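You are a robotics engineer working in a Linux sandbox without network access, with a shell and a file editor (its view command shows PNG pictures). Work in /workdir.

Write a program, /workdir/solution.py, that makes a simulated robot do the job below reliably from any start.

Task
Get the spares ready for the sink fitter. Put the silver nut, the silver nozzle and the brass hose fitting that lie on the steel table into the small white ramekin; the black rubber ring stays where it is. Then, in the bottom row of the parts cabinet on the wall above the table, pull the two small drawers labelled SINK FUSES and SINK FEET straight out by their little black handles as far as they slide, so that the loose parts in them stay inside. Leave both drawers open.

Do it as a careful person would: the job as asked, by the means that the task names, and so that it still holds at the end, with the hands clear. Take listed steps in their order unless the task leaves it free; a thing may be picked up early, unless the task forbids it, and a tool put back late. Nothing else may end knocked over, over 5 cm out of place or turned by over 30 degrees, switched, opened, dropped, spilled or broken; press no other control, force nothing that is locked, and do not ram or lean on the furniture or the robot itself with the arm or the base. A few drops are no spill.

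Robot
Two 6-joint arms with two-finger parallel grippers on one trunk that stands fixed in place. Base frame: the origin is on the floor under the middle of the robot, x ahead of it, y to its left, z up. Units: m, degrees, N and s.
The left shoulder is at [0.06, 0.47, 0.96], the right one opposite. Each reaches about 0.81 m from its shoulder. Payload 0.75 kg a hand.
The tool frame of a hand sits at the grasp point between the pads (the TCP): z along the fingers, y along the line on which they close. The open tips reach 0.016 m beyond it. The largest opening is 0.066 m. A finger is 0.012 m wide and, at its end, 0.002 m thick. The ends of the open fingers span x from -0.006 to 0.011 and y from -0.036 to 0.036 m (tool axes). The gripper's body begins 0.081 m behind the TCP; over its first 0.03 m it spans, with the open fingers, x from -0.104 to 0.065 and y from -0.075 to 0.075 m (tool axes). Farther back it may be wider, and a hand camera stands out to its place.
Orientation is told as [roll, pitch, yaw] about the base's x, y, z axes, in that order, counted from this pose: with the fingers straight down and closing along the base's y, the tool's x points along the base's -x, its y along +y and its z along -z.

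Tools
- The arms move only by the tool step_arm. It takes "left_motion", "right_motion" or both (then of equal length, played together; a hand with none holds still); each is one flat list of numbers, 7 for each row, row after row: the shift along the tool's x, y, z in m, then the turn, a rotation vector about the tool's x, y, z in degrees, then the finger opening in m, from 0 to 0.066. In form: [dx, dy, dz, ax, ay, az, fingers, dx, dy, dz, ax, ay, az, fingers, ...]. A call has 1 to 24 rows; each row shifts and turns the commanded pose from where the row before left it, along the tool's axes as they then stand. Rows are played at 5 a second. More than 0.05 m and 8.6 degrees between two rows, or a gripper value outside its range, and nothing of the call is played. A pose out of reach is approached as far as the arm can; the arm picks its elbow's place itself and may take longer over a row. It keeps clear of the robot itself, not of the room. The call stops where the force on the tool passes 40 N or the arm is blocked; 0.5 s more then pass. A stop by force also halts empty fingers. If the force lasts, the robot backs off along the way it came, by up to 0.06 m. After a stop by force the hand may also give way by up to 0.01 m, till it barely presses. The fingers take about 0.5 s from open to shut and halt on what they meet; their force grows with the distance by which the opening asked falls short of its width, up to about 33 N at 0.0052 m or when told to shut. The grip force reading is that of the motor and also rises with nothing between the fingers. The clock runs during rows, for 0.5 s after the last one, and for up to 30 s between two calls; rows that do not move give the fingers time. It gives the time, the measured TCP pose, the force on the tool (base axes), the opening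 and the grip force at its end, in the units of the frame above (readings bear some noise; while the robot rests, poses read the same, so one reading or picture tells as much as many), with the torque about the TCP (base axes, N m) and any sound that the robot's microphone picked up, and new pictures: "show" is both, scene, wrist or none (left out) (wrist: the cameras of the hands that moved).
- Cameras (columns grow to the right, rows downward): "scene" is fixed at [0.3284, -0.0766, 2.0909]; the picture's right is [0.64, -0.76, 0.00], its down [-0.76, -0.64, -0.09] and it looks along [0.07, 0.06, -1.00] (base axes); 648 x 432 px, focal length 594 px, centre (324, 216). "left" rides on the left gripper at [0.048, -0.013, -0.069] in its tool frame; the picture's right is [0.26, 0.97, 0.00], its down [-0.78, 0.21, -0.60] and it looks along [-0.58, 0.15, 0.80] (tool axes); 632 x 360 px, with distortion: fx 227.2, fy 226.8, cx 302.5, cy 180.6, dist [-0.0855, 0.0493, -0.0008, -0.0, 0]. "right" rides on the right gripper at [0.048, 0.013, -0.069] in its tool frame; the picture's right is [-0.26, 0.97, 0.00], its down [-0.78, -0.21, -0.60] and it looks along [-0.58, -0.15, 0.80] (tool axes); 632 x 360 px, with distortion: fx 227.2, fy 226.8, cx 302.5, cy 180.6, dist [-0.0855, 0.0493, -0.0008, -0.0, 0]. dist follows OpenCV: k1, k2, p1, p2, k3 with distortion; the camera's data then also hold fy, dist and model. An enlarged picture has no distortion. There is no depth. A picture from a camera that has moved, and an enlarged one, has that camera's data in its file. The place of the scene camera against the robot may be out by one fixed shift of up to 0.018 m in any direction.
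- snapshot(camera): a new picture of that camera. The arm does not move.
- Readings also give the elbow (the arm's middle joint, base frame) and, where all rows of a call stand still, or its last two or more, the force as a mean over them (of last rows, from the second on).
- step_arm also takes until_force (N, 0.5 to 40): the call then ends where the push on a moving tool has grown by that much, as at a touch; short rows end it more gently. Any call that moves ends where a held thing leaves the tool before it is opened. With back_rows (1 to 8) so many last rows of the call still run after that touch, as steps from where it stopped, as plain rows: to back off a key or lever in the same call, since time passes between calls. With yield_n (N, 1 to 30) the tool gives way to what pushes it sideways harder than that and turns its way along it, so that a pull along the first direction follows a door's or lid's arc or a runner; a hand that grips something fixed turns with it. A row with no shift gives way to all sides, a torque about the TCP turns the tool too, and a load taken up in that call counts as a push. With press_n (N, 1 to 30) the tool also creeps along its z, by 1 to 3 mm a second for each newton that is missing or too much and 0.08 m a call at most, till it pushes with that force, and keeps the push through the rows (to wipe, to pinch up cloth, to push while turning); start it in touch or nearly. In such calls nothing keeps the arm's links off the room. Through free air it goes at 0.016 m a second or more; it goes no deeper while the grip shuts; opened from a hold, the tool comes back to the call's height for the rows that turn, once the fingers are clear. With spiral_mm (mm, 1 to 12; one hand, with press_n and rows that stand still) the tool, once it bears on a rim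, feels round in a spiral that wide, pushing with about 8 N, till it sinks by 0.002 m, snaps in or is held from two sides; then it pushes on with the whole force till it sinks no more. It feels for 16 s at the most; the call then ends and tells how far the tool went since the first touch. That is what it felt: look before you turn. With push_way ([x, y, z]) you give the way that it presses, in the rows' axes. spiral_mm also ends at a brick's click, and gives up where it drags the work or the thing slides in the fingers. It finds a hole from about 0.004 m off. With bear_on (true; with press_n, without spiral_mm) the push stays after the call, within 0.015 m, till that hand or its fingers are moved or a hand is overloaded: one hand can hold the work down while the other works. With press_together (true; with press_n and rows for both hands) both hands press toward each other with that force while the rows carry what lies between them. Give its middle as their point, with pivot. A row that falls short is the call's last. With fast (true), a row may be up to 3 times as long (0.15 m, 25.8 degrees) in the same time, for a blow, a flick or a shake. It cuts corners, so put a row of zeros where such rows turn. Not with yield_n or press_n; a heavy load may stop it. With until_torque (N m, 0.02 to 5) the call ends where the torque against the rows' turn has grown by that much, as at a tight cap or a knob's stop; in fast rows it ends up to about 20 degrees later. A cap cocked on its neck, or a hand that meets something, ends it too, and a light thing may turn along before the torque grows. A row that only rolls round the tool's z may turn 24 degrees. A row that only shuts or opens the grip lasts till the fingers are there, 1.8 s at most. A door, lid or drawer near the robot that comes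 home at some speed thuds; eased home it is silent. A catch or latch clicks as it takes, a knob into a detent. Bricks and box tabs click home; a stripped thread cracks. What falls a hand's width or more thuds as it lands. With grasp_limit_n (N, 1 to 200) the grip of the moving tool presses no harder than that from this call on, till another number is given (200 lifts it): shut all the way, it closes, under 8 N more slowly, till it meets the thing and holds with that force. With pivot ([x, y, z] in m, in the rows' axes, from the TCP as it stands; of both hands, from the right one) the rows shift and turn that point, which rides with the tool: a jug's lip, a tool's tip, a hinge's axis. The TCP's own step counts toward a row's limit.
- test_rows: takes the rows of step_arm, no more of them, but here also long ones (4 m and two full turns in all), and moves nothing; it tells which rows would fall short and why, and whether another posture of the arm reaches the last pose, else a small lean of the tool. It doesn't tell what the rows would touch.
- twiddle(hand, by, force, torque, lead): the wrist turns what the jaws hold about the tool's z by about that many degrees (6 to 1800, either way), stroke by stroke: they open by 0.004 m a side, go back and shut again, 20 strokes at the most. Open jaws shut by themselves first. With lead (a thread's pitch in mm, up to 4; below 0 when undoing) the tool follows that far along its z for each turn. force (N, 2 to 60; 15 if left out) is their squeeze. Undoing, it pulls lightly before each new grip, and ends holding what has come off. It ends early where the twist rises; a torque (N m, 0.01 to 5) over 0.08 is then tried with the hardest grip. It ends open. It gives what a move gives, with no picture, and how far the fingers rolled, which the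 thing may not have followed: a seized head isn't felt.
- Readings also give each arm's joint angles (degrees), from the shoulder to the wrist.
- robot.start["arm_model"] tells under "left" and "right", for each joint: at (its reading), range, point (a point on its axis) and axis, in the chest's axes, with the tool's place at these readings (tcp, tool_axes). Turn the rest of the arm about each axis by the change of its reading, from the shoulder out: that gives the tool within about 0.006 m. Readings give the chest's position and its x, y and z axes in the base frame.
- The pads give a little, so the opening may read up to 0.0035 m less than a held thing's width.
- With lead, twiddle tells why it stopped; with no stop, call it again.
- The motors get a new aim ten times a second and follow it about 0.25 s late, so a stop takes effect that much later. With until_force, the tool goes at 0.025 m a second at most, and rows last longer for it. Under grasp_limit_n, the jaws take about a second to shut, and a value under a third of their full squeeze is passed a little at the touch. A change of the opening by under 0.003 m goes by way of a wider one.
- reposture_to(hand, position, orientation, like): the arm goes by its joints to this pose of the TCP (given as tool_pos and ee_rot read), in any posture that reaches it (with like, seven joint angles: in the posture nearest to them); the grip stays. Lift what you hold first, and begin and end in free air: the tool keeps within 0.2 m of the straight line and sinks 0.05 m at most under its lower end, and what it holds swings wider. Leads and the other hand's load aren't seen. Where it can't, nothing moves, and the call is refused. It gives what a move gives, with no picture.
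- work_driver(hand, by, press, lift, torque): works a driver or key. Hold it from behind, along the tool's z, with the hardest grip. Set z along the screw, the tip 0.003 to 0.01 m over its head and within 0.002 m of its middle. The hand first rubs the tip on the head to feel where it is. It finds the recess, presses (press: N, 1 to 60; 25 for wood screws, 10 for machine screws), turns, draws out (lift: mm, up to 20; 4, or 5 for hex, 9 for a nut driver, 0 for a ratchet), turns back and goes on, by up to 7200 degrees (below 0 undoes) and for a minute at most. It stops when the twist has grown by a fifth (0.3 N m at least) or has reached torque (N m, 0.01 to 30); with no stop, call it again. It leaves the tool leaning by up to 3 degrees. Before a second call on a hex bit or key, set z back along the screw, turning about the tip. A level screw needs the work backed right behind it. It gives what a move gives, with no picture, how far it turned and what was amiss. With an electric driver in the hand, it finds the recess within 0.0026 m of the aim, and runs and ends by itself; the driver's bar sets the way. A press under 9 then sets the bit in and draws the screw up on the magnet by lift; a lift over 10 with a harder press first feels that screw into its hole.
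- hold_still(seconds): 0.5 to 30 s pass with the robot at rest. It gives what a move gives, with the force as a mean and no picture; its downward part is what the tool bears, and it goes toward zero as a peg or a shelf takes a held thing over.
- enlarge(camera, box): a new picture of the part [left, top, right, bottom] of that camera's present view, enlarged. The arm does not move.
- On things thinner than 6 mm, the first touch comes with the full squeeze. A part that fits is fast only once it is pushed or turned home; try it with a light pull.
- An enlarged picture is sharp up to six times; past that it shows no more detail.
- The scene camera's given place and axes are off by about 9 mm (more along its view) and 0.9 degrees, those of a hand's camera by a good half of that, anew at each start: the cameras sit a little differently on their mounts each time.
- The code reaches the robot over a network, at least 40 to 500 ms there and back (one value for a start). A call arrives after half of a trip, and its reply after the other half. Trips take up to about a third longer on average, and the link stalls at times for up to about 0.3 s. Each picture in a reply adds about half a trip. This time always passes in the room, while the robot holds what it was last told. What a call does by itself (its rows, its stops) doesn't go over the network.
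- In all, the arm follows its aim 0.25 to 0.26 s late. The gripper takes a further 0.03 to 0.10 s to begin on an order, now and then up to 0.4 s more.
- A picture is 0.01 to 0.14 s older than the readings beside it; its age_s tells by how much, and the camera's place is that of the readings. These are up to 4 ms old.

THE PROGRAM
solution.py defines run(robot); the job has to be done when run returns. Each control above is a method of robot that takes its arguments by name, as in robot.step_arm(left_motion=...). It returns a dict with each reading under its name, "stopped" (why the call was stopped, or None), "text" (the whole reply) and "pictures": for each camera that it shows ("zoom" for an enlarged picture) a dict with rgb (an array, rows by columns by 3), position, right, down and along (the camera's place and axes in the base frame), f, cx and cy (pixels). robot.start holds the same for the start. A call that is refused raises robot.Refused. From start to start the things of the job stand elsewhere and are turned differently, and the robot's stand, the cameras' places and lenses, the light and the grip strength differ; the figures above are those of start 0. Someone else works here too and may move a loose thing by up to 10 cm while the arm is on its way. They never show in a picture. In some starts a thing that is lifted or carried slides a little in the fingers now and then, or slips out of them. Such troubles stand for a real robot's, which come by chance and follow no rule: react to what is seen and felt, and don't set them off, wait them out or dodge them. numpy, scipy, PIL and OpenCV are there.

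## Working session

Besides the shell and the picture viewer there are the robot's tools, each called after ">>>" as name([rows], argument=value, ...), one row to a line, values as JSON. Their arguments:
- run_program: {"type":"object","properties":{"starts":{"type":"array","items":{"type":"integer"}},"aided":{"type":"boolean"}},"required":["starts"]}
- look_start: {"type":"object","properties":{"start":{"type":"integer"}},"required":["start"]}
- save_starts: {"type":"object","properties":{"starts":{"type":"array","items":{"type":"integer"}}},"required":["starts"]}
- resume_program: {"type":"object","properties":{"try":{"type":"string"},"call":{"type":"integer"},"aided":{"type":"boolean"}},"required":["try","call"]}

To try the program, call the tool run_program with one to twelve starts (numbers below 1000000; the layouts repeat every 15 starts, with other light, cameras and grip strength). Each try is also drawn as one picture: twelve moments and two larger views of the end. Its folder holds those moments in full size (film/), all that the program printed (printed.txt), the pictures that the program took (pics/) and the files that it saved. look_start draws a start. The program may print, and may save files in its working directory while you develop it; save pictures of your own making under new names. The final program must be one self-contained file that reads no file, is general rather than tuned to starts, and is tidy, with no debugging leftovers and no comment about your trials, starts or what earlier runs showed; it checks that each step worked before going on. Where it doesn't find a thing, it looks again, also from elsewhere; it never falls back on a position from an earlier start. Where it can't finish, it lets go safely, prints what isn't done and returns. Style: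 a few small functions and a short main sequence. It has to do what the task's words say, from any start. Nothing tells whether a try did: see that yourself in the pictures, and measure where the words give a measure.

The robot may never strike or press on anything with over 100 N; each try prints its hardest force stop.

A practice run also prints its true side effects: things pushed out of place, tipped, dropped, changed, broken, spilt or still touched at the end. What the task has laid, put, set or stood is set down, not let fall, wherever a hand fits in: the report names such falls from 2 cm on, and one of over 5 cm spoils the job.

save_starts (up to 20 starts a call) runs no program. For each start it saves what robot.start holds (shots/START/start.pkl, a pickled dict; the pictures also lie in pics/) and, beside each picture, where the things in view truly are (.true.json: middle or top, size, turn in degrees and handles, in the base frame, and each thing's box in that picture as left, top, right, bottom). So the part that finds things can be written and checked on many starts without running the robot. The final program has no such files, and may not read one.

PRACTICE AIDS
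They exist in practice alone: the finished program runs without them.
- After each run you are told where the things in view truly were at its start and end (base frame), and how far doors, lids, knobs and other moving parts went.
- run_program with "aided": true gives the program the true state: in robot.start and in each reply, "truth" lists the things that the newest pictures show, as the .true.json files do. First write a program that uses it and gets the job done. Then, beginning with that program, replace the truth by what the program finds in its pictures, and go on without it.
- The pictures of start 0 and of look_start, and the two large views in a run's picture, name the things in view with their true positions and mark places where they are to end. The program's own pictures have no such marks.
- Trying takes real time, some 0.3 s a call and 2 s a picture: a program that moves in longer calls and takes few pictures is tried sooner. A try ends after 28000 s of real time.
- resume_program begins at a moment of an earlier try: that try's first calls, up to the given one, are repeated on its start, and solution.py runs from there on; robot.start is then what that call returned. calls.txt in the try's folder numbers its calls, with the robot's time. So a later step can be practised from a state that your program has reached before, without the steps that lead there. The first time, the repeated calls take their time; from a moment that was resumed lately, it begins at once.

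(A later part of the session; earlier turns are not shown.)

View /tmp/m0.png

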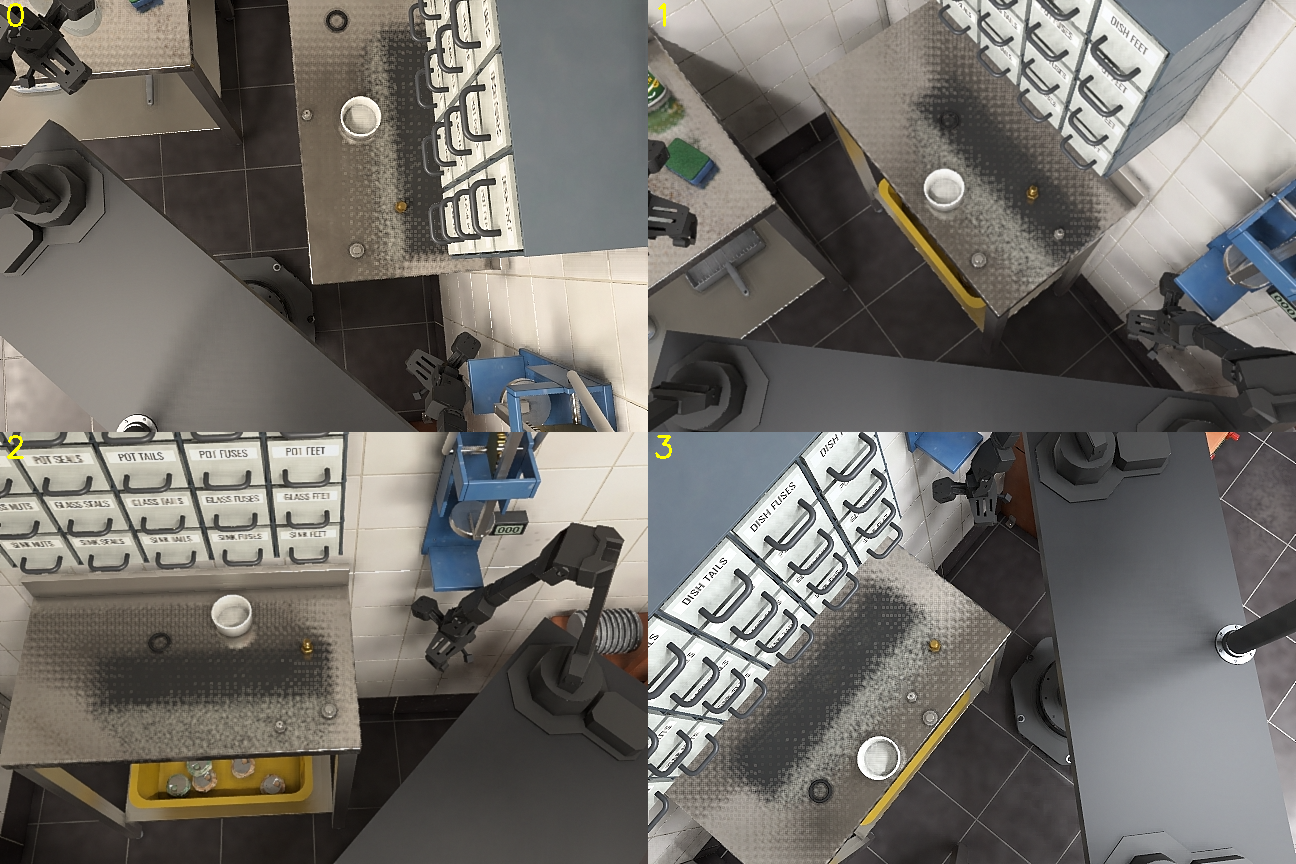

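View /tmp/m1.png

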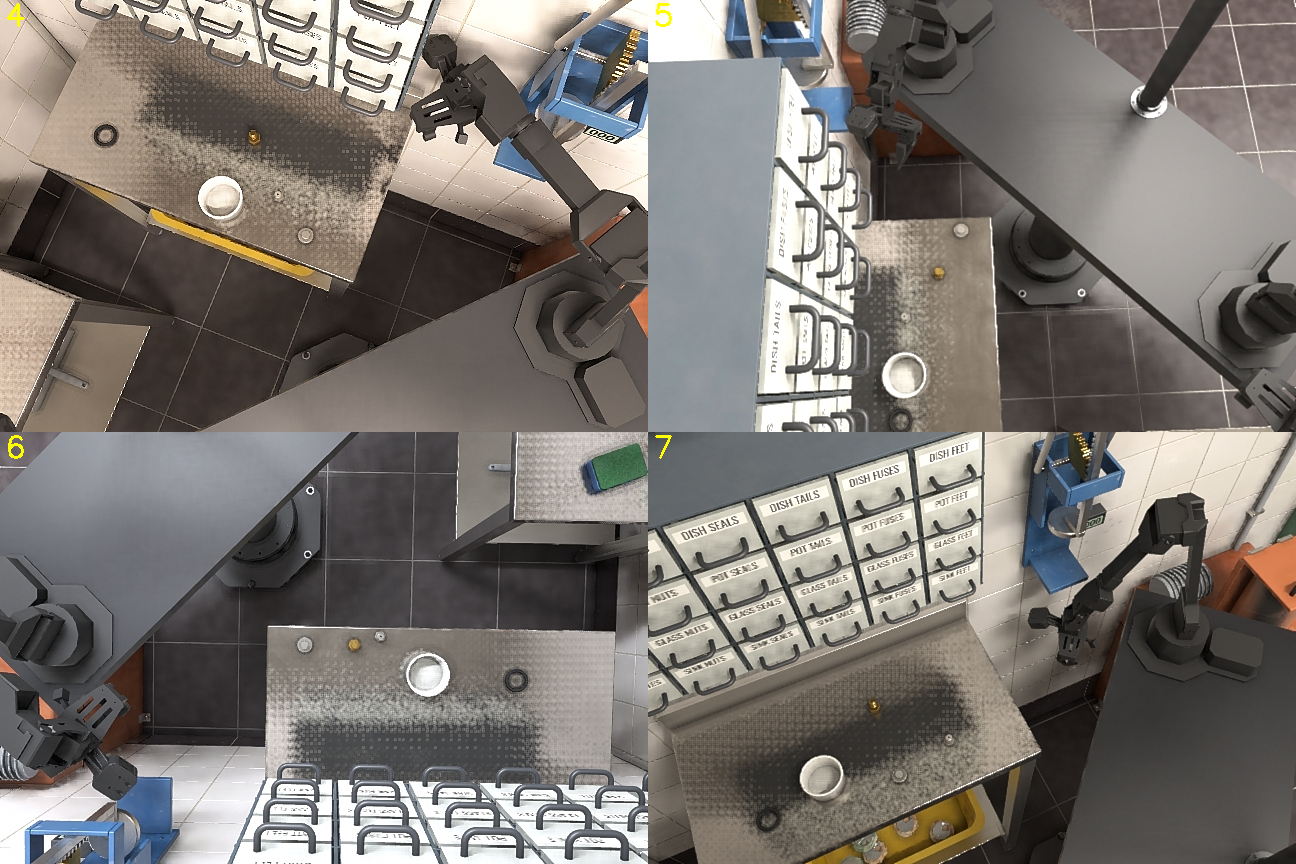

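View /tmp/m2.png

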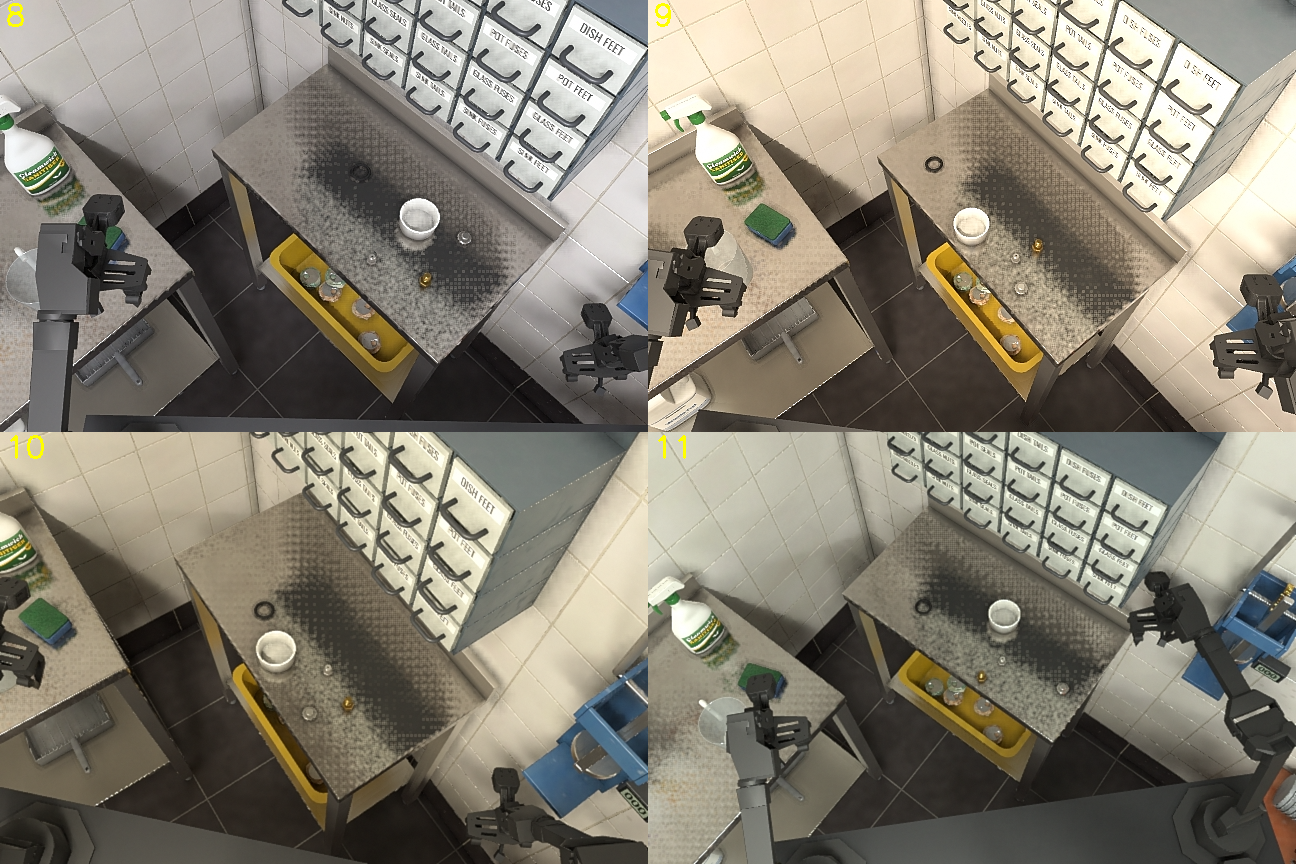

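View /tmp/m3.png

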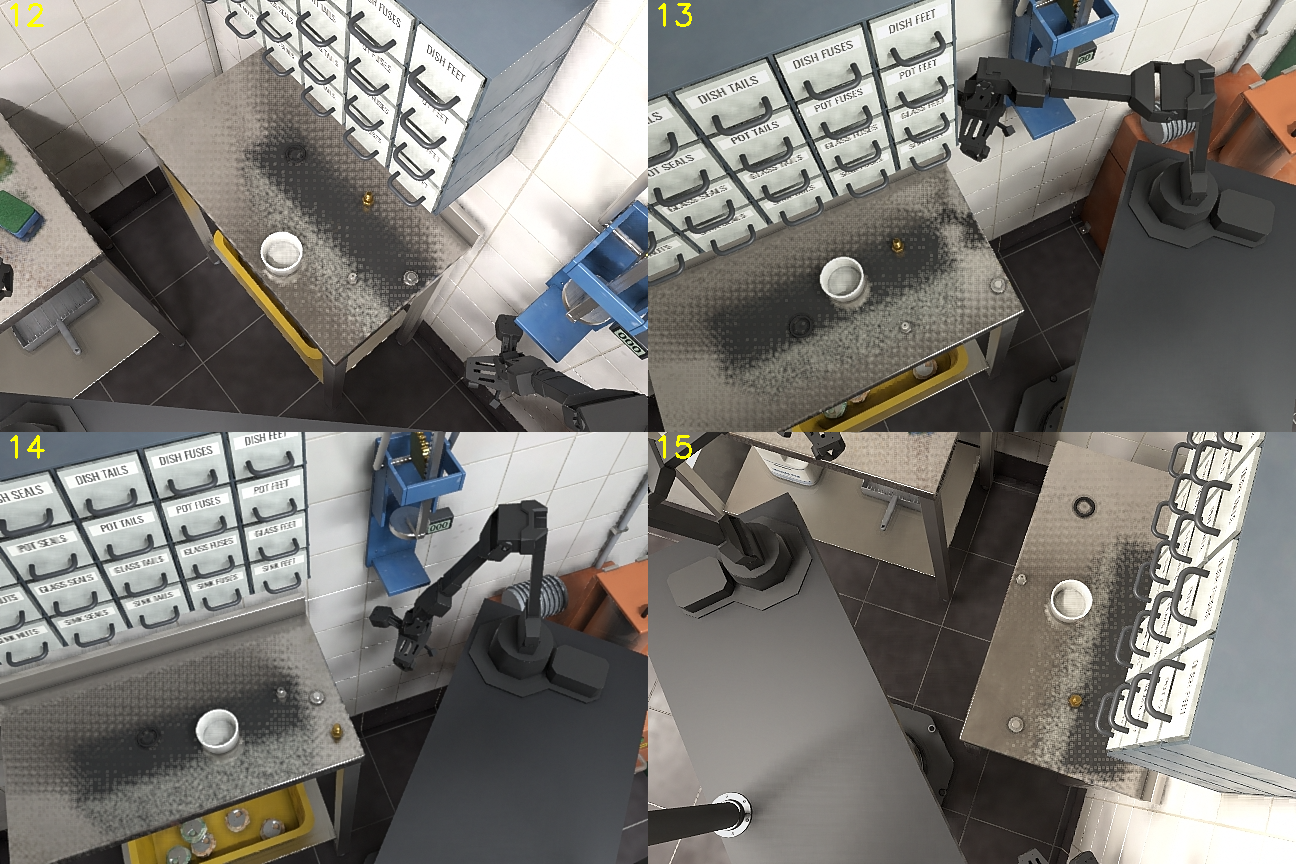

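```bash
cd /workdir; python3 -c "
import json,pickle,numpy as np
for i in range(20):
    s=pickle.load(open(f'shots/{i}/start.pkl','rb'))
    T={}
    for c in ['scene','left','right']:
        for t in json.load(open(f'shots/{i}/pics/000_{c}.true.json'))['things']: T.setdefault(t['name'],t)
    p=s['pictures']['scene']
    print('==',i,'L',s['left_tool_pos'],s['left_ee_rot'],'R',s['right_tool_pos'],s['right_ee_rot'],'chest',s['chest position'], 'cam',p['position'],p['f'])
    print('   Rj',s['right_joint angles'],'Lj',s['left_joint angles'])
    for n,t in T.items():
        print('     ',n,t['centre'],t.get('size',''),t.get('handles',''),t.get('axis',''),t.get('tilt',''),t.get('foot_top_z',''),t.get('shut_open',''))
"
```

```text
== 0 L [0.3002, 0.4697, 1.1581] [0.0, 0.4, 0.1] R [0.2937, -0.4097, 0.7592] [0.0, 0.1, 0.2] chest [0.0001, 0.0001, 0.96] cam [ 0.3284 -0.0766  2.0909] 593.5
   Rj [14.5, 13.8, 0.0, 144.2, 0.1, 22.1, 14.1] Lj [0.1, -19.3, 0.0, 90.9, 0.0, 108.9, 0.2]
      wash arm nut [0.391, -0.103, 0.888] [0.03, 0.03, 0.017]   0 [0.88, 0.897] 
      ramekin [0.607, 0.069, 0.901] [0.087, 0.087, 0.042]   0 [0.88, 0.922] 
      rinse nozzle [0.543, 0.163, 0.892] [0.022, 0.022, 0.024]   0 [0.88, 0.904] 
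      hose tail [0.52, -0.115, 0.899] [0.026, 0.026, 0.038]   0 [0.88, 0.918] 
      sink fuses drawer [0.618, -0.148, 1.223]  [[0.551, -0.081, 1.228]] [-0.71, 0.71, 0.0]   [0.0, 0.13]
      sink feet drawer [0.544, -0.222, 1.223]  [[0.477, -0.155, 1.228]] [-0.71, 0.71, 0.0]   [0.0, 0.13]
      measuring jug [0.408, 0.691, 0.945] [0.153, 0.109, 0.13]   0 [0.88, 1.01] 
      sponge [0.53, 0.629, 0.896]      
      can crusher ram [0.349, -0.448, 1.201]   [0.0, 0.0, -1.0]   [0.0, 0.112]
== 1 L [0.3, 0.4704, 1.1578] [-0.1, 0.5, -0.1] R [0.2934, -0.4098, 0.759] [0.0, 0.1, 0.3] chest [0.0, 0.0002, 0.96] cam [ 0.0815 -0.0561  2.0647] 593.5
   Rj [14.5, 13.9, 0.0, 144.2, 0.1, 22.1, 14.1] Lj [-0.1, -19.3, 0.0, 90.9, 0.1, 108.9, -0.2]
      wash arm nut [0.386, -0.024, 0.888] [0.03, 0.03, 0.017]   0 [0.88, 0.897] 
      ramekin [0.524, 0.064, 0.901] [0.087, 0.087, 0.042]   0 [0.88, 0.922] 
      rinse nozzle [0.46, -0.185, 0.892] [0.022, 0.022, 0.024]   0 [0.88, 0.904] 
      hose tail [0.544, -0.122, 0.899] [0.026, 0.026, 0.038]   0 [0.88, 0.918] 
      sink fuses drawer [0.618, -0.148, 1.223]  [[0.551, -0.081, 1.228]] [-0.71, 0.71, 0.0]   [0.0, 0.13]
      sink feet drawer [0.544, -0.222, 1.223]  [[0.477, -0.155, 1.228]] [-0.71, 0.71, 0.0]   [0.0, 0.13]
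      measuring jug [0.408, 0.691, 0.945] [0.153, 0.109, 0.13]   0 [0.88, 1.01] 
      sponge [0.53, 0.629, 0.896]      
      can crusher ram [0.349, -0.448, 1.201]   [0.0, 0.0, -1.0]   [0.0, 0.112]
== 2 L [0.3001, 0.47, 1.1575] [0.0, 0.4, -0.2] R [0.2941, -0.4097, 0.7593] [0.0, 0.0, 0.3] chest [-0.0002, -0.0, 0.96] cam [0.0914 0.2422 2.0176] 593.5
   Rj [14.4, 13.8, 0.0, 144.1, 0.0, 22.1, 14.0] Lj [0.1, -19.3, 0.0, 90.9, -0.1, 108.8, -0.2]
      wash arm nut [0.373, -0.091, 0.888] [0.03, 0.03, 0.017]   0 [0.88, 0.897] 
      ramekin [0.664, -0.107, 0.901] [0.087, 0.087, 0.042]   0 [0.88, 0.922] 
      rinse nozzle [0.421, -0.001, 0.892] [0.022, 0.022, 0.024]   0 [0.88, 0.904] 
      hose tail [0.501, -0.164, 0.899] [0.026, 0.026, 0.038]   0 [0.88, 0.918] 
      sink fuses drawer [0.618, -0.148, 1.223]  [[0.551, -0.081, 1.228]] [-0.71, 0.71, 0.0]   [0.0, 0.13]
      sink feet drawer [0.544, -0.222, 1.223]  [[0.477, -0.155, 1.228]] [-0.71, 0.71, 0.0]   [0.0, 0.13]
      measuring jug [0.408, 0.691, 0.945] [0.153, 0.109, 0.13]   0 [0.88, 1.01] 
      sponge [0.53, 0.629, 0.896]      
      can crusher ram [0.349, -0.448, 1.201]   [0.0, 0.0, -1.0]   [0.0, 0.112]
== 3 L [0.2998, 0.4699, 1.1582] [0.1, 0.4, 0.1] R [0.2933, -0.4102, 0.759] [0.0, 0.2, 0.2] chest [-0.0, -0.0, 0.9599] cam [0.3826 0.1968 2.0876] 593.5
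   Rj [14.4, 13.8, 0.0, 144.2, 0.1, 22.2, 14.1] Lj [0.1, -19.3, 0.0, 90.9, -0.1, 108.9, 0.2]
      wash arm nut [0.467, 0.086, 0.888] [0.03, 0.03, 0.017]   0 [0.88, 0.897] 
      ramekin [0.573, 0.156, 0.901] [0.087, 0.087, 0.042]   0 [0.88, 0.922] 
      rinse nozzle [0.5, 0.039, 0.892] [0.022, 0.022, 0.024]   0 [0.88, 0.904] 
      hose tail [0.442, -0.062, 0.899] [0.026, 0.026, 0.038]   0 [0.88, 0.918] 
      sink fuses drawer [0.618, -0.148, 1.223]  [[0.551, -0.081, 1.228]] [-0.71, 0.71, 0.0]   [0.0, 0.13]
      sink feet drawer [0.544, -0.222, 1.223]  [[0.477, -0.155, 1.228]] [-0.71, 0.71, 0.0]   [0.0, 0.13]
      measuring jug [0.408, 0.691, 0.945] [0.153, 0.109, 0.13]   0 [0.88, 1.01] 
      sponge [0.53, 0.629, 0.896]      
== 4 L [0.3001, 0.4702, 1.1574] [-0.1, 0.5, 0.0] R [0.4876, -0.3615, 1.0348] [-0.1, 0.7, 0.0] chest [-0.0, -0.0, 0.9599] cam [ 0.2426 -0.0052  2.0354] 593.5
   Rj [14.2, 16.8, 0.0, 72.3, 0.0, 91.6, 14.1] Lj [-0.2, -19.3, 0.0, 91.0, 0.1, 108.9, -0.2]
      wash arm nut [0.433, -0.065, 0.888] [0.03, 0.03, 0.017]   0 [0.88, 0.897] 
      ramekin [0.562, 0.056, 0.901] [0.087, 0.087, 0.042]   0 [0.88, 0.922] 
      rinse nozzle [0.527, -0.047, 0.892] [0.022, 0.022, 0.024]   0 [0.88, 0.904] 
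      hose tail [0.658, -0.051, 0.899] [0.026, 0.026, 0.038]   0 [0.88, 0.918] 
      sink fuses drawer [0.653, -0.183, 1.223]  [[0.587, -0.116, 1.228]] [-0.71, 0.71, 0.0]   [0.0, 0.13]
      sink feet drawer [0.579, -0.257, 1.223]  [[0.512, -0.191, 1.228]] [-0.71, 0.71, 0.0]   [0.0, 0.13]
      can crusher ram [0.384, -0.483, 1.201]   [0.0, 0.0, -1.0]   [0.0, 0.112]
      glass feet drawer [0.579, -0.257, 1.308]  [[0.512, -0.191, 1.313]] [-0.71, 0.71, 0.0]   [0.0, 0.13]
      measuring jug [0.443, 0.655, 0.945] [0.153, 0.109, 0.13]   0 [0.88, 1.01] 
      glass fuses drawer [0.653, -0.183, 1.308]  [[0.587, -0.116, 1.313]] [-0.71, 0.71, 0.0]   [0.0, 0.13]
      pot feet drawer [0.579, -0.257, 1.393]  [[0.512, -0.191, 1.398]] [-0.71, 0.71, 0.0]   [0.0, 0.13]
      sponge [0.566, 0.594, 0.896]      
      sink tails drawer [0.728, -0.109, 1.223]  [[0.661, -0.042, 1.228]] [-0.71, 0.71, 0.0]   [0.0, 0.13]
      pot fuses drawer [0.653, -0.183, 1.393]  [[0.587, -0.116, 1.398]] [-0.71, 0.71, 0.0]   [0.0, 0.13]
      glass tails drawer [0.728, -0.109, 1.308]  [[0.661, -0.042, 1.313]] [-0.71, 0.71, 0.0]   [0.0, 0.13]
== 5 L [0.3001, 0.4701, 1.1583] [-0.1, 0.3, 0.0] R [0.3491, -0.3046, 0.9393] [1.1, -36.4, 26.9] chest [0.0001, 0.0002, 0.9599] cam [0.5569 0.1357 2.0126] 539.3
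   Rj [30.3, -18.2, 0.0, 141.2, -2.5, 20.6, 5.1] Lj [-0.1, -19.3, 0.0, 90.8, 0.1, 108.9, -0.2]
      wash arm nut [0.344, -0.102, 0.888] [0.03, 0.03, 0.017]   0 [0.88, 0.897] 
      ramekin [0.635, 0.023, 0.901] [0.087, 0.087, 0.042]   0 [0.88, 0.922] 
      rinse nozzle [0.556, -0.059, 0.892] [0.022, 0.022, 0.024]   0 [0.88, 0.904] 
      hose tail [0.443, -0.073, 0.899] [0.026, 0.026, 0.038]   0 [0.88, 0.918] 
      sink fuses drawer [0.618, -0.148, 1.223]  [[0.551, -0.081, 1.228]] [-0.71, 0.71, 0.0]   [0.0, 0.13]
      sink feet drawer [0.544, -0.222, 1.223]  [[0.477, -0.155, 1.228]] [-0.71, 0.71, 0.0]   [0.0, 0.13]
      can crusher ram [0.349, -0.448, 1.201]   [0.0, 0.0, -1.0]   [0.0, 0.112]
      measuring jug [0.408, 0.691, 0.945] [0.153, 0.109, 0.13]   0 [0.88, 1.01] 
      sponge [0.53, 0.629, 0.896]      
      glass feet drawer [0.544, -0.222, 1.308]  [[0.477, -0.155, 1.313]] [-0.71, 0.71, 0.0]   [0.0, 0.13]
== 6 L [0.3002, 0.47, 1.1578] [0.1, 0.4, -0.1] R [0.2934, -0.4111, 1.1579] [-0.2, 0.4, 0.0] chest [0.0001, -0.0, 0.9599] cam [ 0.432  -0.0594  2.0914] 593.5
   Rj [14.2, -19.2, 0.0, 90.8, -0.1, 108.9, 14.1] Lj [0.0, -19.3, 0.0, 90.9, -0.1, 108.9, -0.1]
      wash arm nut [0.426, -0.12, 0.888] [0.03, 0.03, 0.017]   0 [0.88, 0.897] 
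      ramekin [0.636, 0.015, 0.901] [0.087, 0.087, 0.042]   0 [0.88, 0.922] 
      rinse nozzle [0.519, 0.001, 0.892] [0.022, 0.022, 0.024]   0 [0.88, 0.904] 
      hose tail [0.495, -0.048, 0.899] [0.026, 0.026, 0.038]   0 [0.88, 0.918] 
      sink fuses drawer [0.689, -0.219, 1.223]  [[0.622, -0.152, 1.228]] [-0.71, 0.71, 0.0]   [0.0, 0.13]
      sink feet drawer [0.615, -0.293, 1.223]  [[0.548, -0.226, 1.228]] [-0.71, 0.71, 0.0]   [0.0, 0.13]
      can crusher ram [0.419, -0.518, 1.201]   [0.0, 0.0, -1.0]   [0.0, 0.112]
      measuring jug [0.479, 0.62, 0.945] [0.153, 0.109, 0.13]   0 [0.88, 1.01] 
      can crusher lever [0.412, -0.511, 1.469]  [[0.387, -0.486, 1.6]] [-0.71, -0.71, 0.0]   [0.0, 100.0]
      glass feet drawer [0.615, -0.293, 1.308]  [[0.548, -0.226, 1.313]] [-0.71, 0.71, 0.0]   [0.0, 0.13]
      sponge [0.601, 0.559, 0.896]      
      pot feet drawer [0.615, -0.293, 1.393]  [[0.548, -0.226, 1.398]] [-0.71, 0.71, 0.0]   [0.0, 0.13]
== 7 L [0.3004, 0.4706, 1.1579] [0.0, 0.4, -0.1] R [0.2933, -0.4101, 0.7593] [-0.1, 0.1, 0.3] chest [-0.0002, 0.0, 0.9601] cam [0.2476 0.4191 2.0337] 593.5
   Rj [14.4, 13.8, 0.0, 144.3, -0.1, 22.1, 14.1] Lj [-0.1, -19.3, 0.0, 90.8, 0.0, 108.9, -0.2]
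      wash arm nut [0.532, 0.076, 0.888] [0.03, 0.03, 0.017]   0 [0.88, 0.897] 
      ramekin [0.669, 0.139, 0.901] [0.087, 0.087, 0.042]   0 [0.88, 0.922] 
      rinse nozzle [0.465, -0.03, 0.892] [0.022, 0.022, 0.024]   0 [0.88, 0.904] 
      hose tail [0.646, -0.046, 0.899] [0.026, 0.026, 0.038]   0 [0.88, 0.918] 
      sink fuses drawer [0.618, -0.148, 1.223]  [[0.551, -0.081, 1.228]] [-0.71, 0.71, 0.0]   [0.0, 0.13]
      sink feet drawer [0.544, -0.222, 1.223]  [[0.477, -0.155, 1.228]] [-0.71, 0.71, 0.0]   [0.0, 0.13]
      measuring jug [0.408, 0.691, 0.945] [0.153, 0.109, 0.13]   0 [0.88, 1.01] 
      sponge [0.53, 0.629, 0.896]      
      can crusher ram [0.349, -0.448, 1.201]   [0.0, 0.0, -1.0]   [0.0, 0.112]
== 8 L [0.3004, 0.4704, 1.1582] [-0.1, 0.4, -0.1] R [0.2937, -0.4101, 0.7592] [-0.1, 0.1, 0.4] chest [-0.0001, 0.0001, 0.9601] cam [-0.014   0.1352  2.0294] 593.5
   Rj [14.4, 13.8, 0.0, 144.2, -0.1, 22.1, 14.1] Lj [-0.1, -19.2, 0.0, 90.8, 0.1, 108.9, -0.3]
      wash arm nut [0.545, -0.151, 0.888] [0.03, 0.03, 0.017]   0 [0.88, 0.897] 
      ramekin [0.578, -0.052, 0.901] [0.087, 0.087, 0.042]   0 [0.88, 0.922] 
      rinse nozzle [0.49, 0.049, 0.892] [0.022, 0.022, 0.024]   0 [0.88, 0.904] 
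      hose tail [0.444, -0.061, 0.899] [0.026, 0.026, 0.038]   0 [0.88, 0.918] 
      sink fuses drawer [0.618, -0.148, 1.223]  [[0.551, -0.081, 1.228]] [-0.71, 0.71, 0.0]   [0.0, 0.13]
      sink feet drawer [0.544, -0.222, 1.223]  [[0.477, -0.155, 1.228]] [-0.71, 0.71, 0.0]   [0.0, 0.13]
      measuring jug [0.408, 0.691, 0.945] [0.153, 0.109, 0.13]   0 [0.88, 1.01] 
      sponge [0.53, 0.629, 0.896]      
== 9 L [0.3, 0.4697, 1.1578] [0.0, 0.5, 0.0] R [0.2931, -0.4106, 1.1578] [0.0, 0.5, 0.1] chest [-0.0, 0.0002, 0.9599] cam [ 0.0195 -0.0129  2.0288] 546.6
   Rj [14.2, -19.2, 0.0, 90.8, 0.1, 108.9, 14.1] Lj [0.1, -19.3, 0.0, 90.8, -0.1, 108.9, 0.1]
      wash arm nut [0.508, -0.057, 0.888] [0.03, 0.03, 0.017]   0 [0.88, 0.897] 
      ramekin [0.643, 0.072, 0.901] [0.087, 0.087, 0.042]   0 [0.88, 0.922] 
      rinse nozzle [0.579, -0.039, 0.892] [0.022, 0.022, 0.024]   0 [0.88, 0.904] 
      hose tail [0.615, -0.088, 0.899] [0.026, 0.026, 0.038]   0 [0.88, 0.918] 
      sink fuses drawer [0.689, -0.219, 1.223]  [[0.622, -0.152, 1.228]] [-0.71, 0.71, 0.0]   [0.0, 0.13]
      sink feet drawer [0.615, -0.293, 1.223]  [[0.548, -0.226, 1.228]] [-0.71, 0.71, 0.0]   [0.0, 0.13]
      can crusher ram [0.419, -0.518, 1.201]   [0.0, 0.0, -1.0]   [0.0, 0.112]
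      measuring jug [0.479, 0.62, 0.945] [0.153, 0.109, 0.13]   0 [0.88, 1.01] 
      glass feet drawer [0.615, -0.293, 1.308]  [[0.548, -0.226, 1.313]] [-0.71, 0.71, 0.0]   [0.0, 0.13]
      sponge [0.601, 0.559, 0.896]      
      pot feet drawer [0.615, -0.293, 1.393]  [[0.548, -0.226, 1.398]] [-0.71, 0.71, 0.0]   [0.0, 0.13]
== 10 L [0.3005, 0.4703, 1.1578] [-0.1, 0.4, -0.1] R [0.294, -0.4101, 0.7593] [-0.1, 0.0, 0.4] chest [-0.0001, -0.0001, 0.9599] cam [ 0.0051 -0.0843  2.0373] 593.5
   Rj [14.4, 13.8, 0.0, 144.2, -0.1, 22.1, 14.1] Lj [-0.1, -19.2, 0.0, 90.8, 0.1, 108.9, -0.2]
      wash arm nut [0.437, 0.016, 0.888] [0.03, 0.03, 0.017]   0 [0.88, 0.897] 
      ramekin [0.554, 0.112, 0.901] [0.087, 0.087, 0.042]   0 [0.88, 0.922] 
      rinse nozzle [0.54, -0.003, 0.892] [0.022, 0.022, 0.024]   0 [0.88, 0.904] 
      hose tail [0.472, -0.059, 0.899] [0.026, 0.026, 0.038]   0 [0.88, 0.918] 
      sink fuses drawer [0.618, -0.148, 1.223]  [[0.551, -0.081, 1.228]] [-0.71, 0.71, 0.0]   [0.0, 0.13]
      sink feet drawer [0.544, -0.222, 1.223]  [[0.477, -0.155, 1.228]] [-0.71, 0.71, 0.0]   [0.0, 0.13]
      measuring jug [0.408, 0.691, 0.945] [0.153, 0.109, 0.13]   0 [0.88, 1.01] 
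      sponge [0.53, 0.629, 0.896]      
      can crusher ram [0.349, -0.448, 1.201]   [0.0, 0.0, -1.0]   [0.0, 0.112]
== 11 L [0.3004, 0.4703, 1.1574] [-0.1, 0.5, 0.0] R [0.4871, -0.3617, 1.0346] [-0.2, 0.8, 0.1] chest [0.0, -0.0001, 0.96] cam [-0.0575  0.1509  2.3064] 593.5
   Rj [14.2, 16.8, 0.0, 72.3, 0.0, 91.7, 14.1] Lj [-0.2, -19.3, 0.0, 91.0, 0.1, 108.8, -0.2]
      wash arm nut [0.445, -0.163, 0.888] [0.03, 0.03, 0.017]   0 [0.88, 0.897] 
      ramekin [0.66, -0.045, 0.901] [0.087, 0.087, 0.042]   0 [0.88, 0.922] 
      rinse nozzle [0.54, -0.021, 0.892] [0.022, 0.022, 0.024]   0 [0.88, 0.904] 
      hose tail [0.503, 0.038, 0.899] [0.026, 0.026, 0.038]   0 [0.88, 0.918] 
      sink fuses drawer [0.653, -0.183, 1.223]  [[0.587, -0.116, 1.228]] [-0.71, 0.71, 0.0]   [0.0, 0.13]
      sink feet drawer [0.579, -0.257, 1.223]  [[0.512, -0.191, 1.228]] [-0.71, 0.71, 0.0]   [0.0, 0.13]
      can crusher ram [0.384, -0.483, 1.201]   [0.0, 0.0, -1.0]   [0.0, 0.112]
      glass feet drawer [0.579, -0.257, 1.308]  [[0.512, -0.191, 1.313]] [-0.71, 0.71, 0.0]   [0.0, 0.13]
      measuring jug [0.443, 0.655, 0.945] [0.153, 0.109, 0.13]   0 [0.88, 1.01] 
      glass fuses drawer [0.653, -0.183, 1.308]  [[0.587, -0.116, 1.313]] [-0.71, 0.71, 0.0]   [0.0, 0.13]
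      pot feet drawer [0.579, -0.257, 1.393]  [[0.512, -0.191, 1.398]] [-0.71, 0.71, 0.0]   [0.0, 0.13]
      sponge [0.566, 0.594, 0.896]      
      sink tails drawer [0.728, -0.109, 1.223]  [[0.661, -0.042, 1.228]] [-0.71, 0.71, 0.0]   [0.0, 0.13]
      pot fuses drawer [0.653, -0.183, 1.393]  [[0.587, -0.116, 1.398]] [-0.71, 0.71, 0.0]   [0.0, 0.13]
      glass tails drawer [0.728, -0.109, 1.308]  [[0.661, -0.042, 1.313]] [-0.71, 0.71, 0.0]   [0.0, 0.13]
== 12 L [0.3002, 0.4702, 1.1581] [-0.1, 0.4, 0.0] R [0.2944, -0.41, 0.7591] [0.0, 0.0, 0.4] chest [-0.0, -0.0001, 0.96] cam [ 0.052  -0.0774  2.0516] 593.5
   Rj [14.4, 13.8, 0.0, 144.1, -0.1, 22.1, 14.0] Lj [-0.1, -19.3, 0.0, 90.9, 0.1, 108.9, -0.2]
      wash arm nut [0.461, -0.218, 0.888] [0.03, 0.03, 0.017]   0 [0.88, 0.897] 
      ramekin [0.485, 0.047, 0.901] [0.087, 0.087, 0.042]   0 [0.88, 0.922] 
      rinse nozzle [0.45, -0.1, 0.892] [0.022, 0.022, 0.024]   0 [0.88, 0.904] 
      hose tail [0.629, -0.122, 0.899] [0.026, 0.026, 0.038]   0 [0.88, 0.918] 
      sink fuses drawer [0.618, -0.148, 1.223]  [[0.551, -0.081, 1.228]] [-0.71, 0.71, 0.0]   [0.0, 0.13]
      sink feet drawer [0.544, -0.222, 1.223]  [[0.477, -0.155, 1.228]] [-0.71, 0.71, 0.0]   [0.0, 0.13]
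      measuring jug [0.408, 0.691, 0.945] [0.153, 0.109, 0.13]   0 [0.88, 1.01] 
      sponge [0.53, 0.629, 0.896]      
      can crusher ram [0.349, -0.448, 1.201]   [0.0, 0.0, -1.0]   [0.0, 0.112]
== 13 L [0.3001, 0.4699, 1.1579] [0.0, 0.4, 0.2] R [0.4873, -0.3614, 1.0351] [-0.1, 0.7, 0.1] chest [-0.0, 0.0, 0.9601] cam [0.3168 0.2026 2.0282] 593.5
   Rj [14.2, 16.7, 0.0, 72.3, 0.1, 91.7, 14.1] Lj [0.0, -19.3, 0.0, 90.8, 0.0, 108.9, 0.1]
      wash arm nut [0.377, -0.142, 0.888] [0.03, 0.03, 0.017]   0 [0.88, 0.897] 
      ramekin [0.67, -0.047, 0.901] [0.087, 0.087, 0.042]   0 [0.88, 0.922] 
      rinse nozzle [0.521, -0.002, 0.892] [0.022, 0.022, 0.024]   0 [0.88, 0.904] 
      hose tail [0.598, -0.153, 0.899] [0.026, 0.026, 0.038]   0 [0.88, 0.918] 
      sink fuses drawer [0.653, -0.183, 1.223]  [[0.587, -0.116, 1.228]] [-0.71, 0.71, 0.0]   [0.0, 0.13]
      sink feet drawer [0.579, -0.257, 1.223]  [[0.512, -0.191, 1.228]] [-0.71, 0.71, 0.0]   [0.0, 0.13]
      can crusher ram [0.384, -0.483, 1.201]   [0.0, 0.0, -1.0]   [0.0, 0.112]
      glass feet drawer [0.579, -0.257, 1.308]  [[0.512, -0.191, 1.313]] [-0.71, 0.71, 0.0]   [0.0, 0.13]
      measuring jug [0.443, 0.655, 0.945] [0.153, 0.109, 0.13]   0 [0.88, 1.01] 
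      glass fuses drawer [0.653, -0.183, 1.308]  [[0.587, -0.116, 1.313]] [-0.71, 0.71, 0.0]   [0.0, 0.13]
      pot feet drawer [0.579, -0.257, 1.393]  [[0.512, -0.191, 1.398]] [-0.71, 0.71, 0.0]   [0.0, 0.13]
      sponge [0.566, 0.594, 0.896]      
      sink tails drawer [0.728, -0.109, 1.223]  [[0.661, -0.042, 1.228]] [-0.71, 0.71, 0.0]   [0.0, 0.13]
      pot fuses drawer [0.653, -0.183, 1.393]  [[0.587, -0.116, 1.398]] [-0.71, 0.71, 0.0]   [0.0, 0.13]
      glass tails drawer [0.728, -0.109, 1.308]  [[0.661, -0.042, 1.313]] [-0.71, 0.71, 0.0]   [0.0, 0.13]
== 14 L [0.2999, 0.4696, 1.1581] [0.0, 0.4, 0.1] R [0.2935, -0.4101, 0.7588] [-0.1, 0.1, 0.4] chest [-0.0001, -0.0001, 0.96] cam [0.1537 0.3734 2.0126] 593.5
   Rj [14.4, 13.9, 0.0, 144.2, -0.1, 22.1, 14.0] Lj [0.1, -19.3, 0.0, 90.8, 0.0, 108.9, 0.1]
      wash arm nut [0.421, -0.151, 0.888] [0.03, 0.03, 0.017]   0 [0.88, 0.897] 
      ramekin [0.564, 0.015, 0.901] [0.087, 0.087, 0.042]   0 [0.88, 0.922] 
      rinse nozzle [0.494, -0.127, 0.892] [0.022, 0.022, 0.024]   0 [0.88, 0.904] 
      hose tail [0.348, -0.095, 0.899] [0.026, 0.026, 0.038]   0 [0.88, 0.918] 
      sink fuses drawer [0.618, -0.148, 1.223]  [[0.551, -0.081, 1.228]] [-0.71, 0.71, 0.0]   [0.0, 0.13]
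      sink feet drawer [0.544, -0.222, 1.223]  [[0.477, -0.155, 1.228]] [-0.71, 0.71, 0.0]   [0.0, 0.13]
      measuring jug [0.408, 0.691, 0.945] [0.153, 0.109, 0.13]   0 [0.88, 1.01] 
      sponge [0.53, 0.629, 0.896]      
      can crusher ram [0.349, -0.448, 1.201]   [0.0, 0.0, -1.0]   [0.0, 0.112]
== 15 L [0.3, 0.4697, 1.158] [0.0, 0.4, 0.1] R [0.2934, -0.4098, 0.7592] [0.0, 0.1, 0.2] chest [-0.0002, -0.0002, 0.96] cam [ 0.2854 -0.1603  2.0791] 593.5
   Rj [14.5, 13.8, 0.0, 144.2, 0.1, 22.1, 14.1] Lj [0.1, -19.3, 0.0, 90.9, 0.0, 108.9, 0.2]
      wash arm nut [0.391, -0.103, 0.888] [0.03, 0.03, 0.017]   0 [0.88, 0.897] 
      ramekin [0.607, 0.069, 0.901] [0.087, 0.087, 0.042]   0 [0.88, 0.922] 
      rinse nozzle [0.543, 0.163, 0.892] [0.022, 0.022, 0.024]   0 [0.88, 0.904] 
      hose tail [0.52, -0.115, 0.899] [0.026, 0.026, 0.038]   0 [0.88, 0.918] 
      sink fuses drawer [0.618, -0.148, 1.223]  [[0.551, -0.081, 1.228]] [-0.71, 0.71, 0.0]   [0.0, 0.13]
      sink feet drawer [0.544, -0.222, 1.223]  [[0.477, -0.155, 1.228]] [-0.71, 0.71, 0.0]   [0.0, 0.13]
      measuring jug [0.408, 0.691, 0.945] [0.153, 0.109, 0.13]   0 [0.88, 1.01] 
      sponge [0.53, 0.629, 0.896]      
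== 16 L [0.3001, 0.4703, 1.158] [-0.1, 0.5, -0.1] R [0.2937, -0.4097, 0.759] [0.0, 0.1, 0.3] chest [0.0002, -0.0001, 0.96] cam [0.4421 0.198  2.0683] 593.5
   Rj [14.5, 13.9, 0.0, 144.2, 0.1, 22.1, 14.1] Lj [-0.1, -19.3, 0.0, 90.9, 0.1, 108.9, -0.2]
      wash arm nut [0.386, -0.024, 0.888] [0.03, 0.03, 0.017]   0 [0.88, 0.897] 
      ramekin [0.524, 0.064, 0.901] [0.087, 0.087, 0.042]   0 [0.88, 0.922] 
      rinse nozzle [0.46, -0.185, 0.892] [0.022, 0.022, 0.024]   0 [0.88, 0.904] 
      hose tail [0.544, -0.122, 0.899] [0.026, 0.026, 0.038]   0 [0.88, 0.918] 
      sink fuses drawer [0.618, -0.148, 1.223]  [[0.551, -0.081, 1.228]] [-0.71, 0.71, 0.0]   [0.0, 0.13]
      sink feet drawer [0.544, -0.222, 1.223]  [[0.477, -0.155, 1.228]] [-0.71, 0.71, 0.0]   [0.0, 0.13]
      measuring jug [0.408, 0.691, 0.945] [0.153, 0.109, 0.13]   0 [0.88, 1.01] 
      sponge [0.53, 0.629, 0.896]      
      can crusher ram [0.349, -0.448, 1.201]   [0.0, 0.0, -1.0]   [0.0, 0.112]
== 17 L [0.3002, 0.4696, 1.1578] [0.0, 0.4, -0.2] R [0.2943, -0.4096, 0.7593] [0.0, 0.0, 0.3] chest [-0.0, -0.0001, 0.9601] cam [-0.0206 -0.0496  2.0136] 593.5
   Rj [14.4, 13.8, 0.0, 144.1, 0.0, 22.1, 14.0] Lj [0.1, -19.3, 0.0, 90.9, -0.1, 108.8, -0.2]
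      wash arm nut [0.373, -0.091, 0.888] [0.03, 0.03, 0.017]   0 [0.88, 0.897] 
      ramekin [0.664, -0.107, 0.901] [0.087, 0.087, 0.042]   0 [0.88, 0.922] 
      rinse nozzle [0.421, -0.001, 0.892] [0.022, 0.022, 0.024]   0 [0.88, 0.904] 
      hose tail [0.501, -0.164, 0.899] [0.026, 0.026, 0.038]   0 [0.88, 0.918] 
      sink fuses drawer [0.618, -0.148, 1.223]  [[0.551, -0.081, 1.228]] [-0.71, 0.71, 0.0]   [0.0, 0.13]
      sink feet drawer [0.544, -0.222, 1.223]  [[0.477, -0.155, 1.228]] [-0.71, 0.71, 0.0]   [0.0, 0.13]
      measuring jug [0.408, 0.691, 0.945] [0.153, 0.109, 0.13]   0 [0.88, 1.01] 
      sponge [0.53, 0.629, 0.896]      
== 18 L [0.2999, 0.4699, 1.158] [0.1, 0.4, 0.1] R [0.2934, -0.41, 0.759] [0.0, 0.2, 0.2] chest [-0.0001, 0.0001, 0.9599] cam [0.1876 0.0598 2.0945] 593.5
   Rj [14.4, 13.8, 0.0, 144.2, 0.1, 22.2, 14.1] Lj [0.1, -19.3, 0.0, 90.9, -0.1, 108.9, 0.2]
      wash arm nut [0.467, 0.086, 0.888] [0.03, 0.03, 0.017]   0 [0.88, 0.897] 
      ramekin [0.573, 0.156, 0.901] [0.087, 0.087, 0.042]   0 [0.88, 0.922] 
      rinse nozzle [0.5, 0.039, 0.892] [0.022, 0.022, 0.024]   0 [0.88, 0.904] 
      hose tail [0.442, -0.062, 0.899] [0.026, 0.026, 0.038]   0 [0.88, 0.918] 
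      sink fuses drawer [0.618, -0.148, 1.223]  [[0.551, -0.081, 1.228]] [-0.71, 0.71, 0.0]   [0.0, 0.13]
      sink feet drawer [0.544, -0.222, 1.223]  [[0.477, -0.155, 1.228]] [-0.71, 0.71, 0.0]   [0.0, 0.13]
      measuring jug [0.408, 0.691, 0.945] [0.153, 0.109, 0.13]   0 [0.88, 1.01] 
      sponge [0.53, 0.629, 0.896]      
      can crusher ram [0.349, -0.448, 1.201]   [0.0, 0.0, -1.0]   [0.0, 0.112]
== 19 L [0.2999, 0.4703, 1.1576] [-0.1, 0.5, 0.0] R [0.4874, -0.3614, 1.0349] [-0.1, 0.7, 0.0] chest [-0.0001, 0.0002, 0.96] cam [0.5906 0.0643 2.026 ] 521.9
   Rj [14.2, 16.8, 0.0, 72.3, 0.0, 91.6, 14.1] Lj [-0.2, -19.3, 0.0, 91.0, 0.1, 108.9, -0.2]
      wash arm nut [0.433, -0.065, 0.888] [0.03, 0.03, 0.017]   0 [0.88, 0.897] 
      ramekin [0.562, 0.056, 0.901] [0.087, 0.087, 0.042]   0 [0.88, 0.922] 
      rinse nozzle [0.527, -0.047, 0.892] [0.022, 0.022, 0.024]   0 [0.88, 0.904] 
      hose tail [0.658, -0.051, 0.899] [0.026, 0.026, 0.038]   0 [0.88, 0.918] 
      sink fuses drawer [0.653, -0.183, 1.223]  [[0.587, -0.116, 1.228]] [-0.71, 0.71, 0.0]   [0.0, 0.13]
      sink feet drawer [0.579, -0.257, 1.223]  [[0.512, -0.191, 1.228]] [-0.71, 0.71, 0.0]   [0.0, 0.13]
      can crusher ram [0.384, -0.483, 1.201]   [0.0, 0.0, -1.0]   [0.0, 0.112]
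      glass feet drawer [0.579, -0.257, 1.308]  [[0.512, -0.191, 1.313]] [-0.71, 0.71, 0.0]   [0.0, 0.13]
      measuring jug [0.443, 0.655, 0.945] [0.153, 0.109, 0.13]   0 [0.88, 1.01] 
      glass fuses drawer [0.653, -0.183, 1.308]  [[0.587, -0.116, 1.313]] [-0.71, 0.71, 0.0]   [0.0, 0.13]
      pot feet drawer [0.579, -0.257, 1.393]  [[0.512, -0.191, 1.398]] [-0.71, 0.71, 0.0]   [0.0, 0.13]
      sponge [0.566, 0.594, 0.896]      
      sink tails drawer [0.728, -0.109, 1.223]  [[0.661, -0.042, 1.228]] [-0.71, 0.71, 0.0]   [0.0, 0.13]
      pot fuses drawer [0.653, -0.183, 1.393]  [[0.587, -0.116, 1.398]] [-0.71, 0.71, 0.0]   [0.0, 0.13]
      glass tails drawer [0.728, -0.109, 1.308]  [[0.661, -0.042, 1.313]] [-0.71, 0.71, 0.0]   [0.0, 0.13]
```

```bash
cd /workdir; cat > solution.py <<'EOF'
import numpy as np, cv2, pickle
def proj(p, P):
    d = np.array(P) - p['position']
    z = d @ p['along']
    return np.array([p['cx'] + p['f'] * (d @ p['right']) / z, p['cy'] + p['f'] * (d @ p['down']) / z])
def run(robot):
    s = robot.start
    print(s.keys()); print(s.get('truth'))
    p = s['pictures']['scene']
    tr = s['truth']
    things = tr if isinstance(tr, list) else tr.get('things', tr)
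    for t in things:
        if t['name'] in ('wash arm nut', 'ramekin', 'rinse nozzle', 'hose tail', 'sink feet drawer'):
            c = proj(p, t.get('handles', [t['centre']])[0])
            r = robot.enlarge(camera='scene', box=[int(c[0]-54), int(c[1]-36), int(c[0]+54), int(c[1]+36)])
            z = r['pictures']['zoom']
            print(t['name'], r['time'] if 'time' in r else None, {k: (v.shape if k == 'rgb' else v) for k, v in z.items()})
    print(r['text'])
    for box in ([0,0,648,432],[200,100,400,300],[200,100,500,150]):
        r = robot.enlarge(camera='scene', box=box)
        z = r['pictures']['zoom']
        print(box, {k: (v.shape if k == 'rgb' else v) for k, v in z.items()})
    r = robot.enlarge(camera='left', box=[0,0,632,360])
    z = r['pictures']['zoom']
    print({k: (v.shape if k == 'rgb' else v) for k, v in z.items()})
    print(robot.test_rows(left_motion=[-0.5,0,0,0,0,0,0.066]))
EOF
```

```text
(no output)
```

>>> run_program(starts=[2], aided=true)

```text
start 2: the program ran to its end; ended at 4 s after 10 calls; force stops 0; side effects: none; picture: runs/002_start2/film.png
truly, at the start (base frame, m): wash arm nut middle [0.373, -0.091, 0.888], turned 32.0 degrees; ramekin middle [0.664, -0.107, 0.901], turned 38.0 degrees; rinse nozzle middle [0.421, -0.001, 0.892], turned 86.0 degrees; hose tail middle [0.501, -0.164, 0.899], turned 147.0 degrees; sink fuses drawer middle [0.618, -0.148, 1.223], slid to -0.0 (shut 0.0, open 0.13); sink feet drawer middle [0.544, -0.222, 1.223], slid to -0.0 (shut 0.0, open 0.13); measuring jug middle [0.408, 0.691, 0.945], turned 45.0 degrees; sponge middle [0.53, 0.629, 0.896]; can crusher ram middle [0.349, -0.448, 1.201], slid to 0.0 (shut 0.0, open 0.112)
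truly, at the end (base frame, m): wash arm nut middle [0.373, -0.091, 0.888], turned 32.0 degrees; ramekin middle [0.664, -0.107, 0.901], turned 38.0 degrees; rinse nozzle middle [0.421, -0.001, 0.892], turned 86.0 degrees; hose tail middle [0.501, -0.164, 0.899], turned 147.0 degrees; sink fuses drawer middle [0.618, -0.148, 1.223], slid to -0.0 (shut 0.0, open 0.13); sink feet drawer middle [0.544, -0.222, 1.223], slid to -0.0 (shut 0.0, open 0.13); measuring jug middle [0.408, 0.691, 0.945], turned 45.0 degrees; sponge middle [0.53, 0.629, 0.896]; can crusher ram middle [0.349, -0.448, 1.201], slid to 0.0 (shut 0.0, open 0.112)
truly, parts that move: sink fuses drawer slides from 0 (shut) to 130 (open) mm: -0 at the start, -0 to -0 on the way, -0 at the end; sink feet drawer slides from 0 (shut) to 130 (open) mm: -0 at the start, -0 to -0 on the way, -0 at the end; can crusher ram slides from 0 (shut) to 112 (open) mm: 0 at the start, 0 to 0 on the way, 0 at the end
), 'down': array([-0.5846,  0.6639, -0.4664]), 'along': array([ 0.3083, -0.3501, -0.8845]), 'f': 1281.9, 'cx': 375.8, 'cy': 250.6, 'age_s': 0.06, 'rgb': (432, 648, 3)}
[200, 100, 500, 150] {'position': array([0.0914, 0.2422, 2.0176]), 'right': array([-0.7505, -0.6609,  0.    ]), 'down': array([-0.5846,  0.6639, -0.4664]), 'along': array([ 0.3083, -0.3501, -0.8845]), 'f': 1281.9, 'cx': 267.8, 'cy': 412.6, 'age_s': 0.1, 'rgb': (432, 648, 3)}
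{'position': array([0.2521, 0.4568, 1.2275]), 'right': array([-0.2521,  0.9677,  0.002 ]), 'down': array([0.7805, 0.2021, 0.5915]), 'along': array([ 0.5721,  0.1506, -0.8063]), 'f': 217.2, 'cx': 306.6, 'cy': 178.9, 'age_s': 0.052, 'rgb': (357, 632, 3)}
{'stopped': None, 'text': 'left hand would fall short: row 1 (row 1: joint 5 at its end (1 is at the shoulder); short by 0.286 m and 0.0 degrees; no clear posture reaches the last pose from here)', 'left hand would fall short': 'row 1 (row 1: joint 5 at its end (1 is at the shoulder); short by 0.286 m and 0.0 degrees; no clear posture reaches the last pose from here)', 'truth': [{'name': 'wash arm nut', 'centre': [0.373, -0.091, 0.888], 'size': [0.03, 0.03, 0.017], 'yaw': 32.0, 'tilt': 0, 'foot_top_z': [0.88, 0.897]}, {'name': 'ramekin', 'centre': [0.664, -0.107, 0.901], 'size': [0.087, 0.087, 0.042], 'yaw': 38.0, 'tilt': 0, 'foot_top_z': [0.88, 0.922]}, {'name': 'rinse nozzle', 'centre': [0.421, -0.001, 0.892], 'size': [0.022, 0.022, 0.024], 'yaw': 86.0, 'tilt': 0, 'foot_top_z': [0.88, 0.904]}, {'name': 'hose tail', 'centre': [0.501, -0.164, 0.899], 'size': [0.026, 0.026, 0.038], 'yaw': 147.0, 'tilt': 0, 'foot_top_z': [0.88, 0.918]}, {'name': 'sink fuses drawer', 'centre': [0.618, -0.148, 1.223], 'handles': [[0.551, -0.081, 1.228]], 'moves': 'slides', 'axis': [-0.71, 0.71, 0.0], 'now': -0.0, 'shut_open': [0.0, 0.13]}, {'name': 'sink feet drawer', 'centre': [0.544, -0.222, 1.223], 'handles': [[0.477, -0.155, 1.228]], 'moves': 'slides', 'axis': [-0.71, 0.71, 0.0], 'now': -0.0, 'shut_open': [0.0, 0.13]}, {'name': 'measuring jug', 'centre': [0.408, 0.691, 0.945], 'size': [0.153, 0.109, 0.13], 'yaw': 45.0, 'tilt': 0, 'foot_top_z': [0.88, 1.01]}, {'name': 'sponge', 'centre': [0.53, 0.629, 0.896], 'corners': [[0.522, 0.683, 0.883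], [0.484, 0.601, 0.883], [0.539, 0.576, 0.897], [0.576, 0.657, 0.909]], 'top_z': 0.912}, {'name': 'can crusher ram', 'centre': [0.349, -0.448, 1.201], 'moves': 'slides', 'axis': [0.0, 0.0, -1.0], 'now': 0.0, 'shut_open': [0.0, 0.112]}], 'pictures': {}}
```

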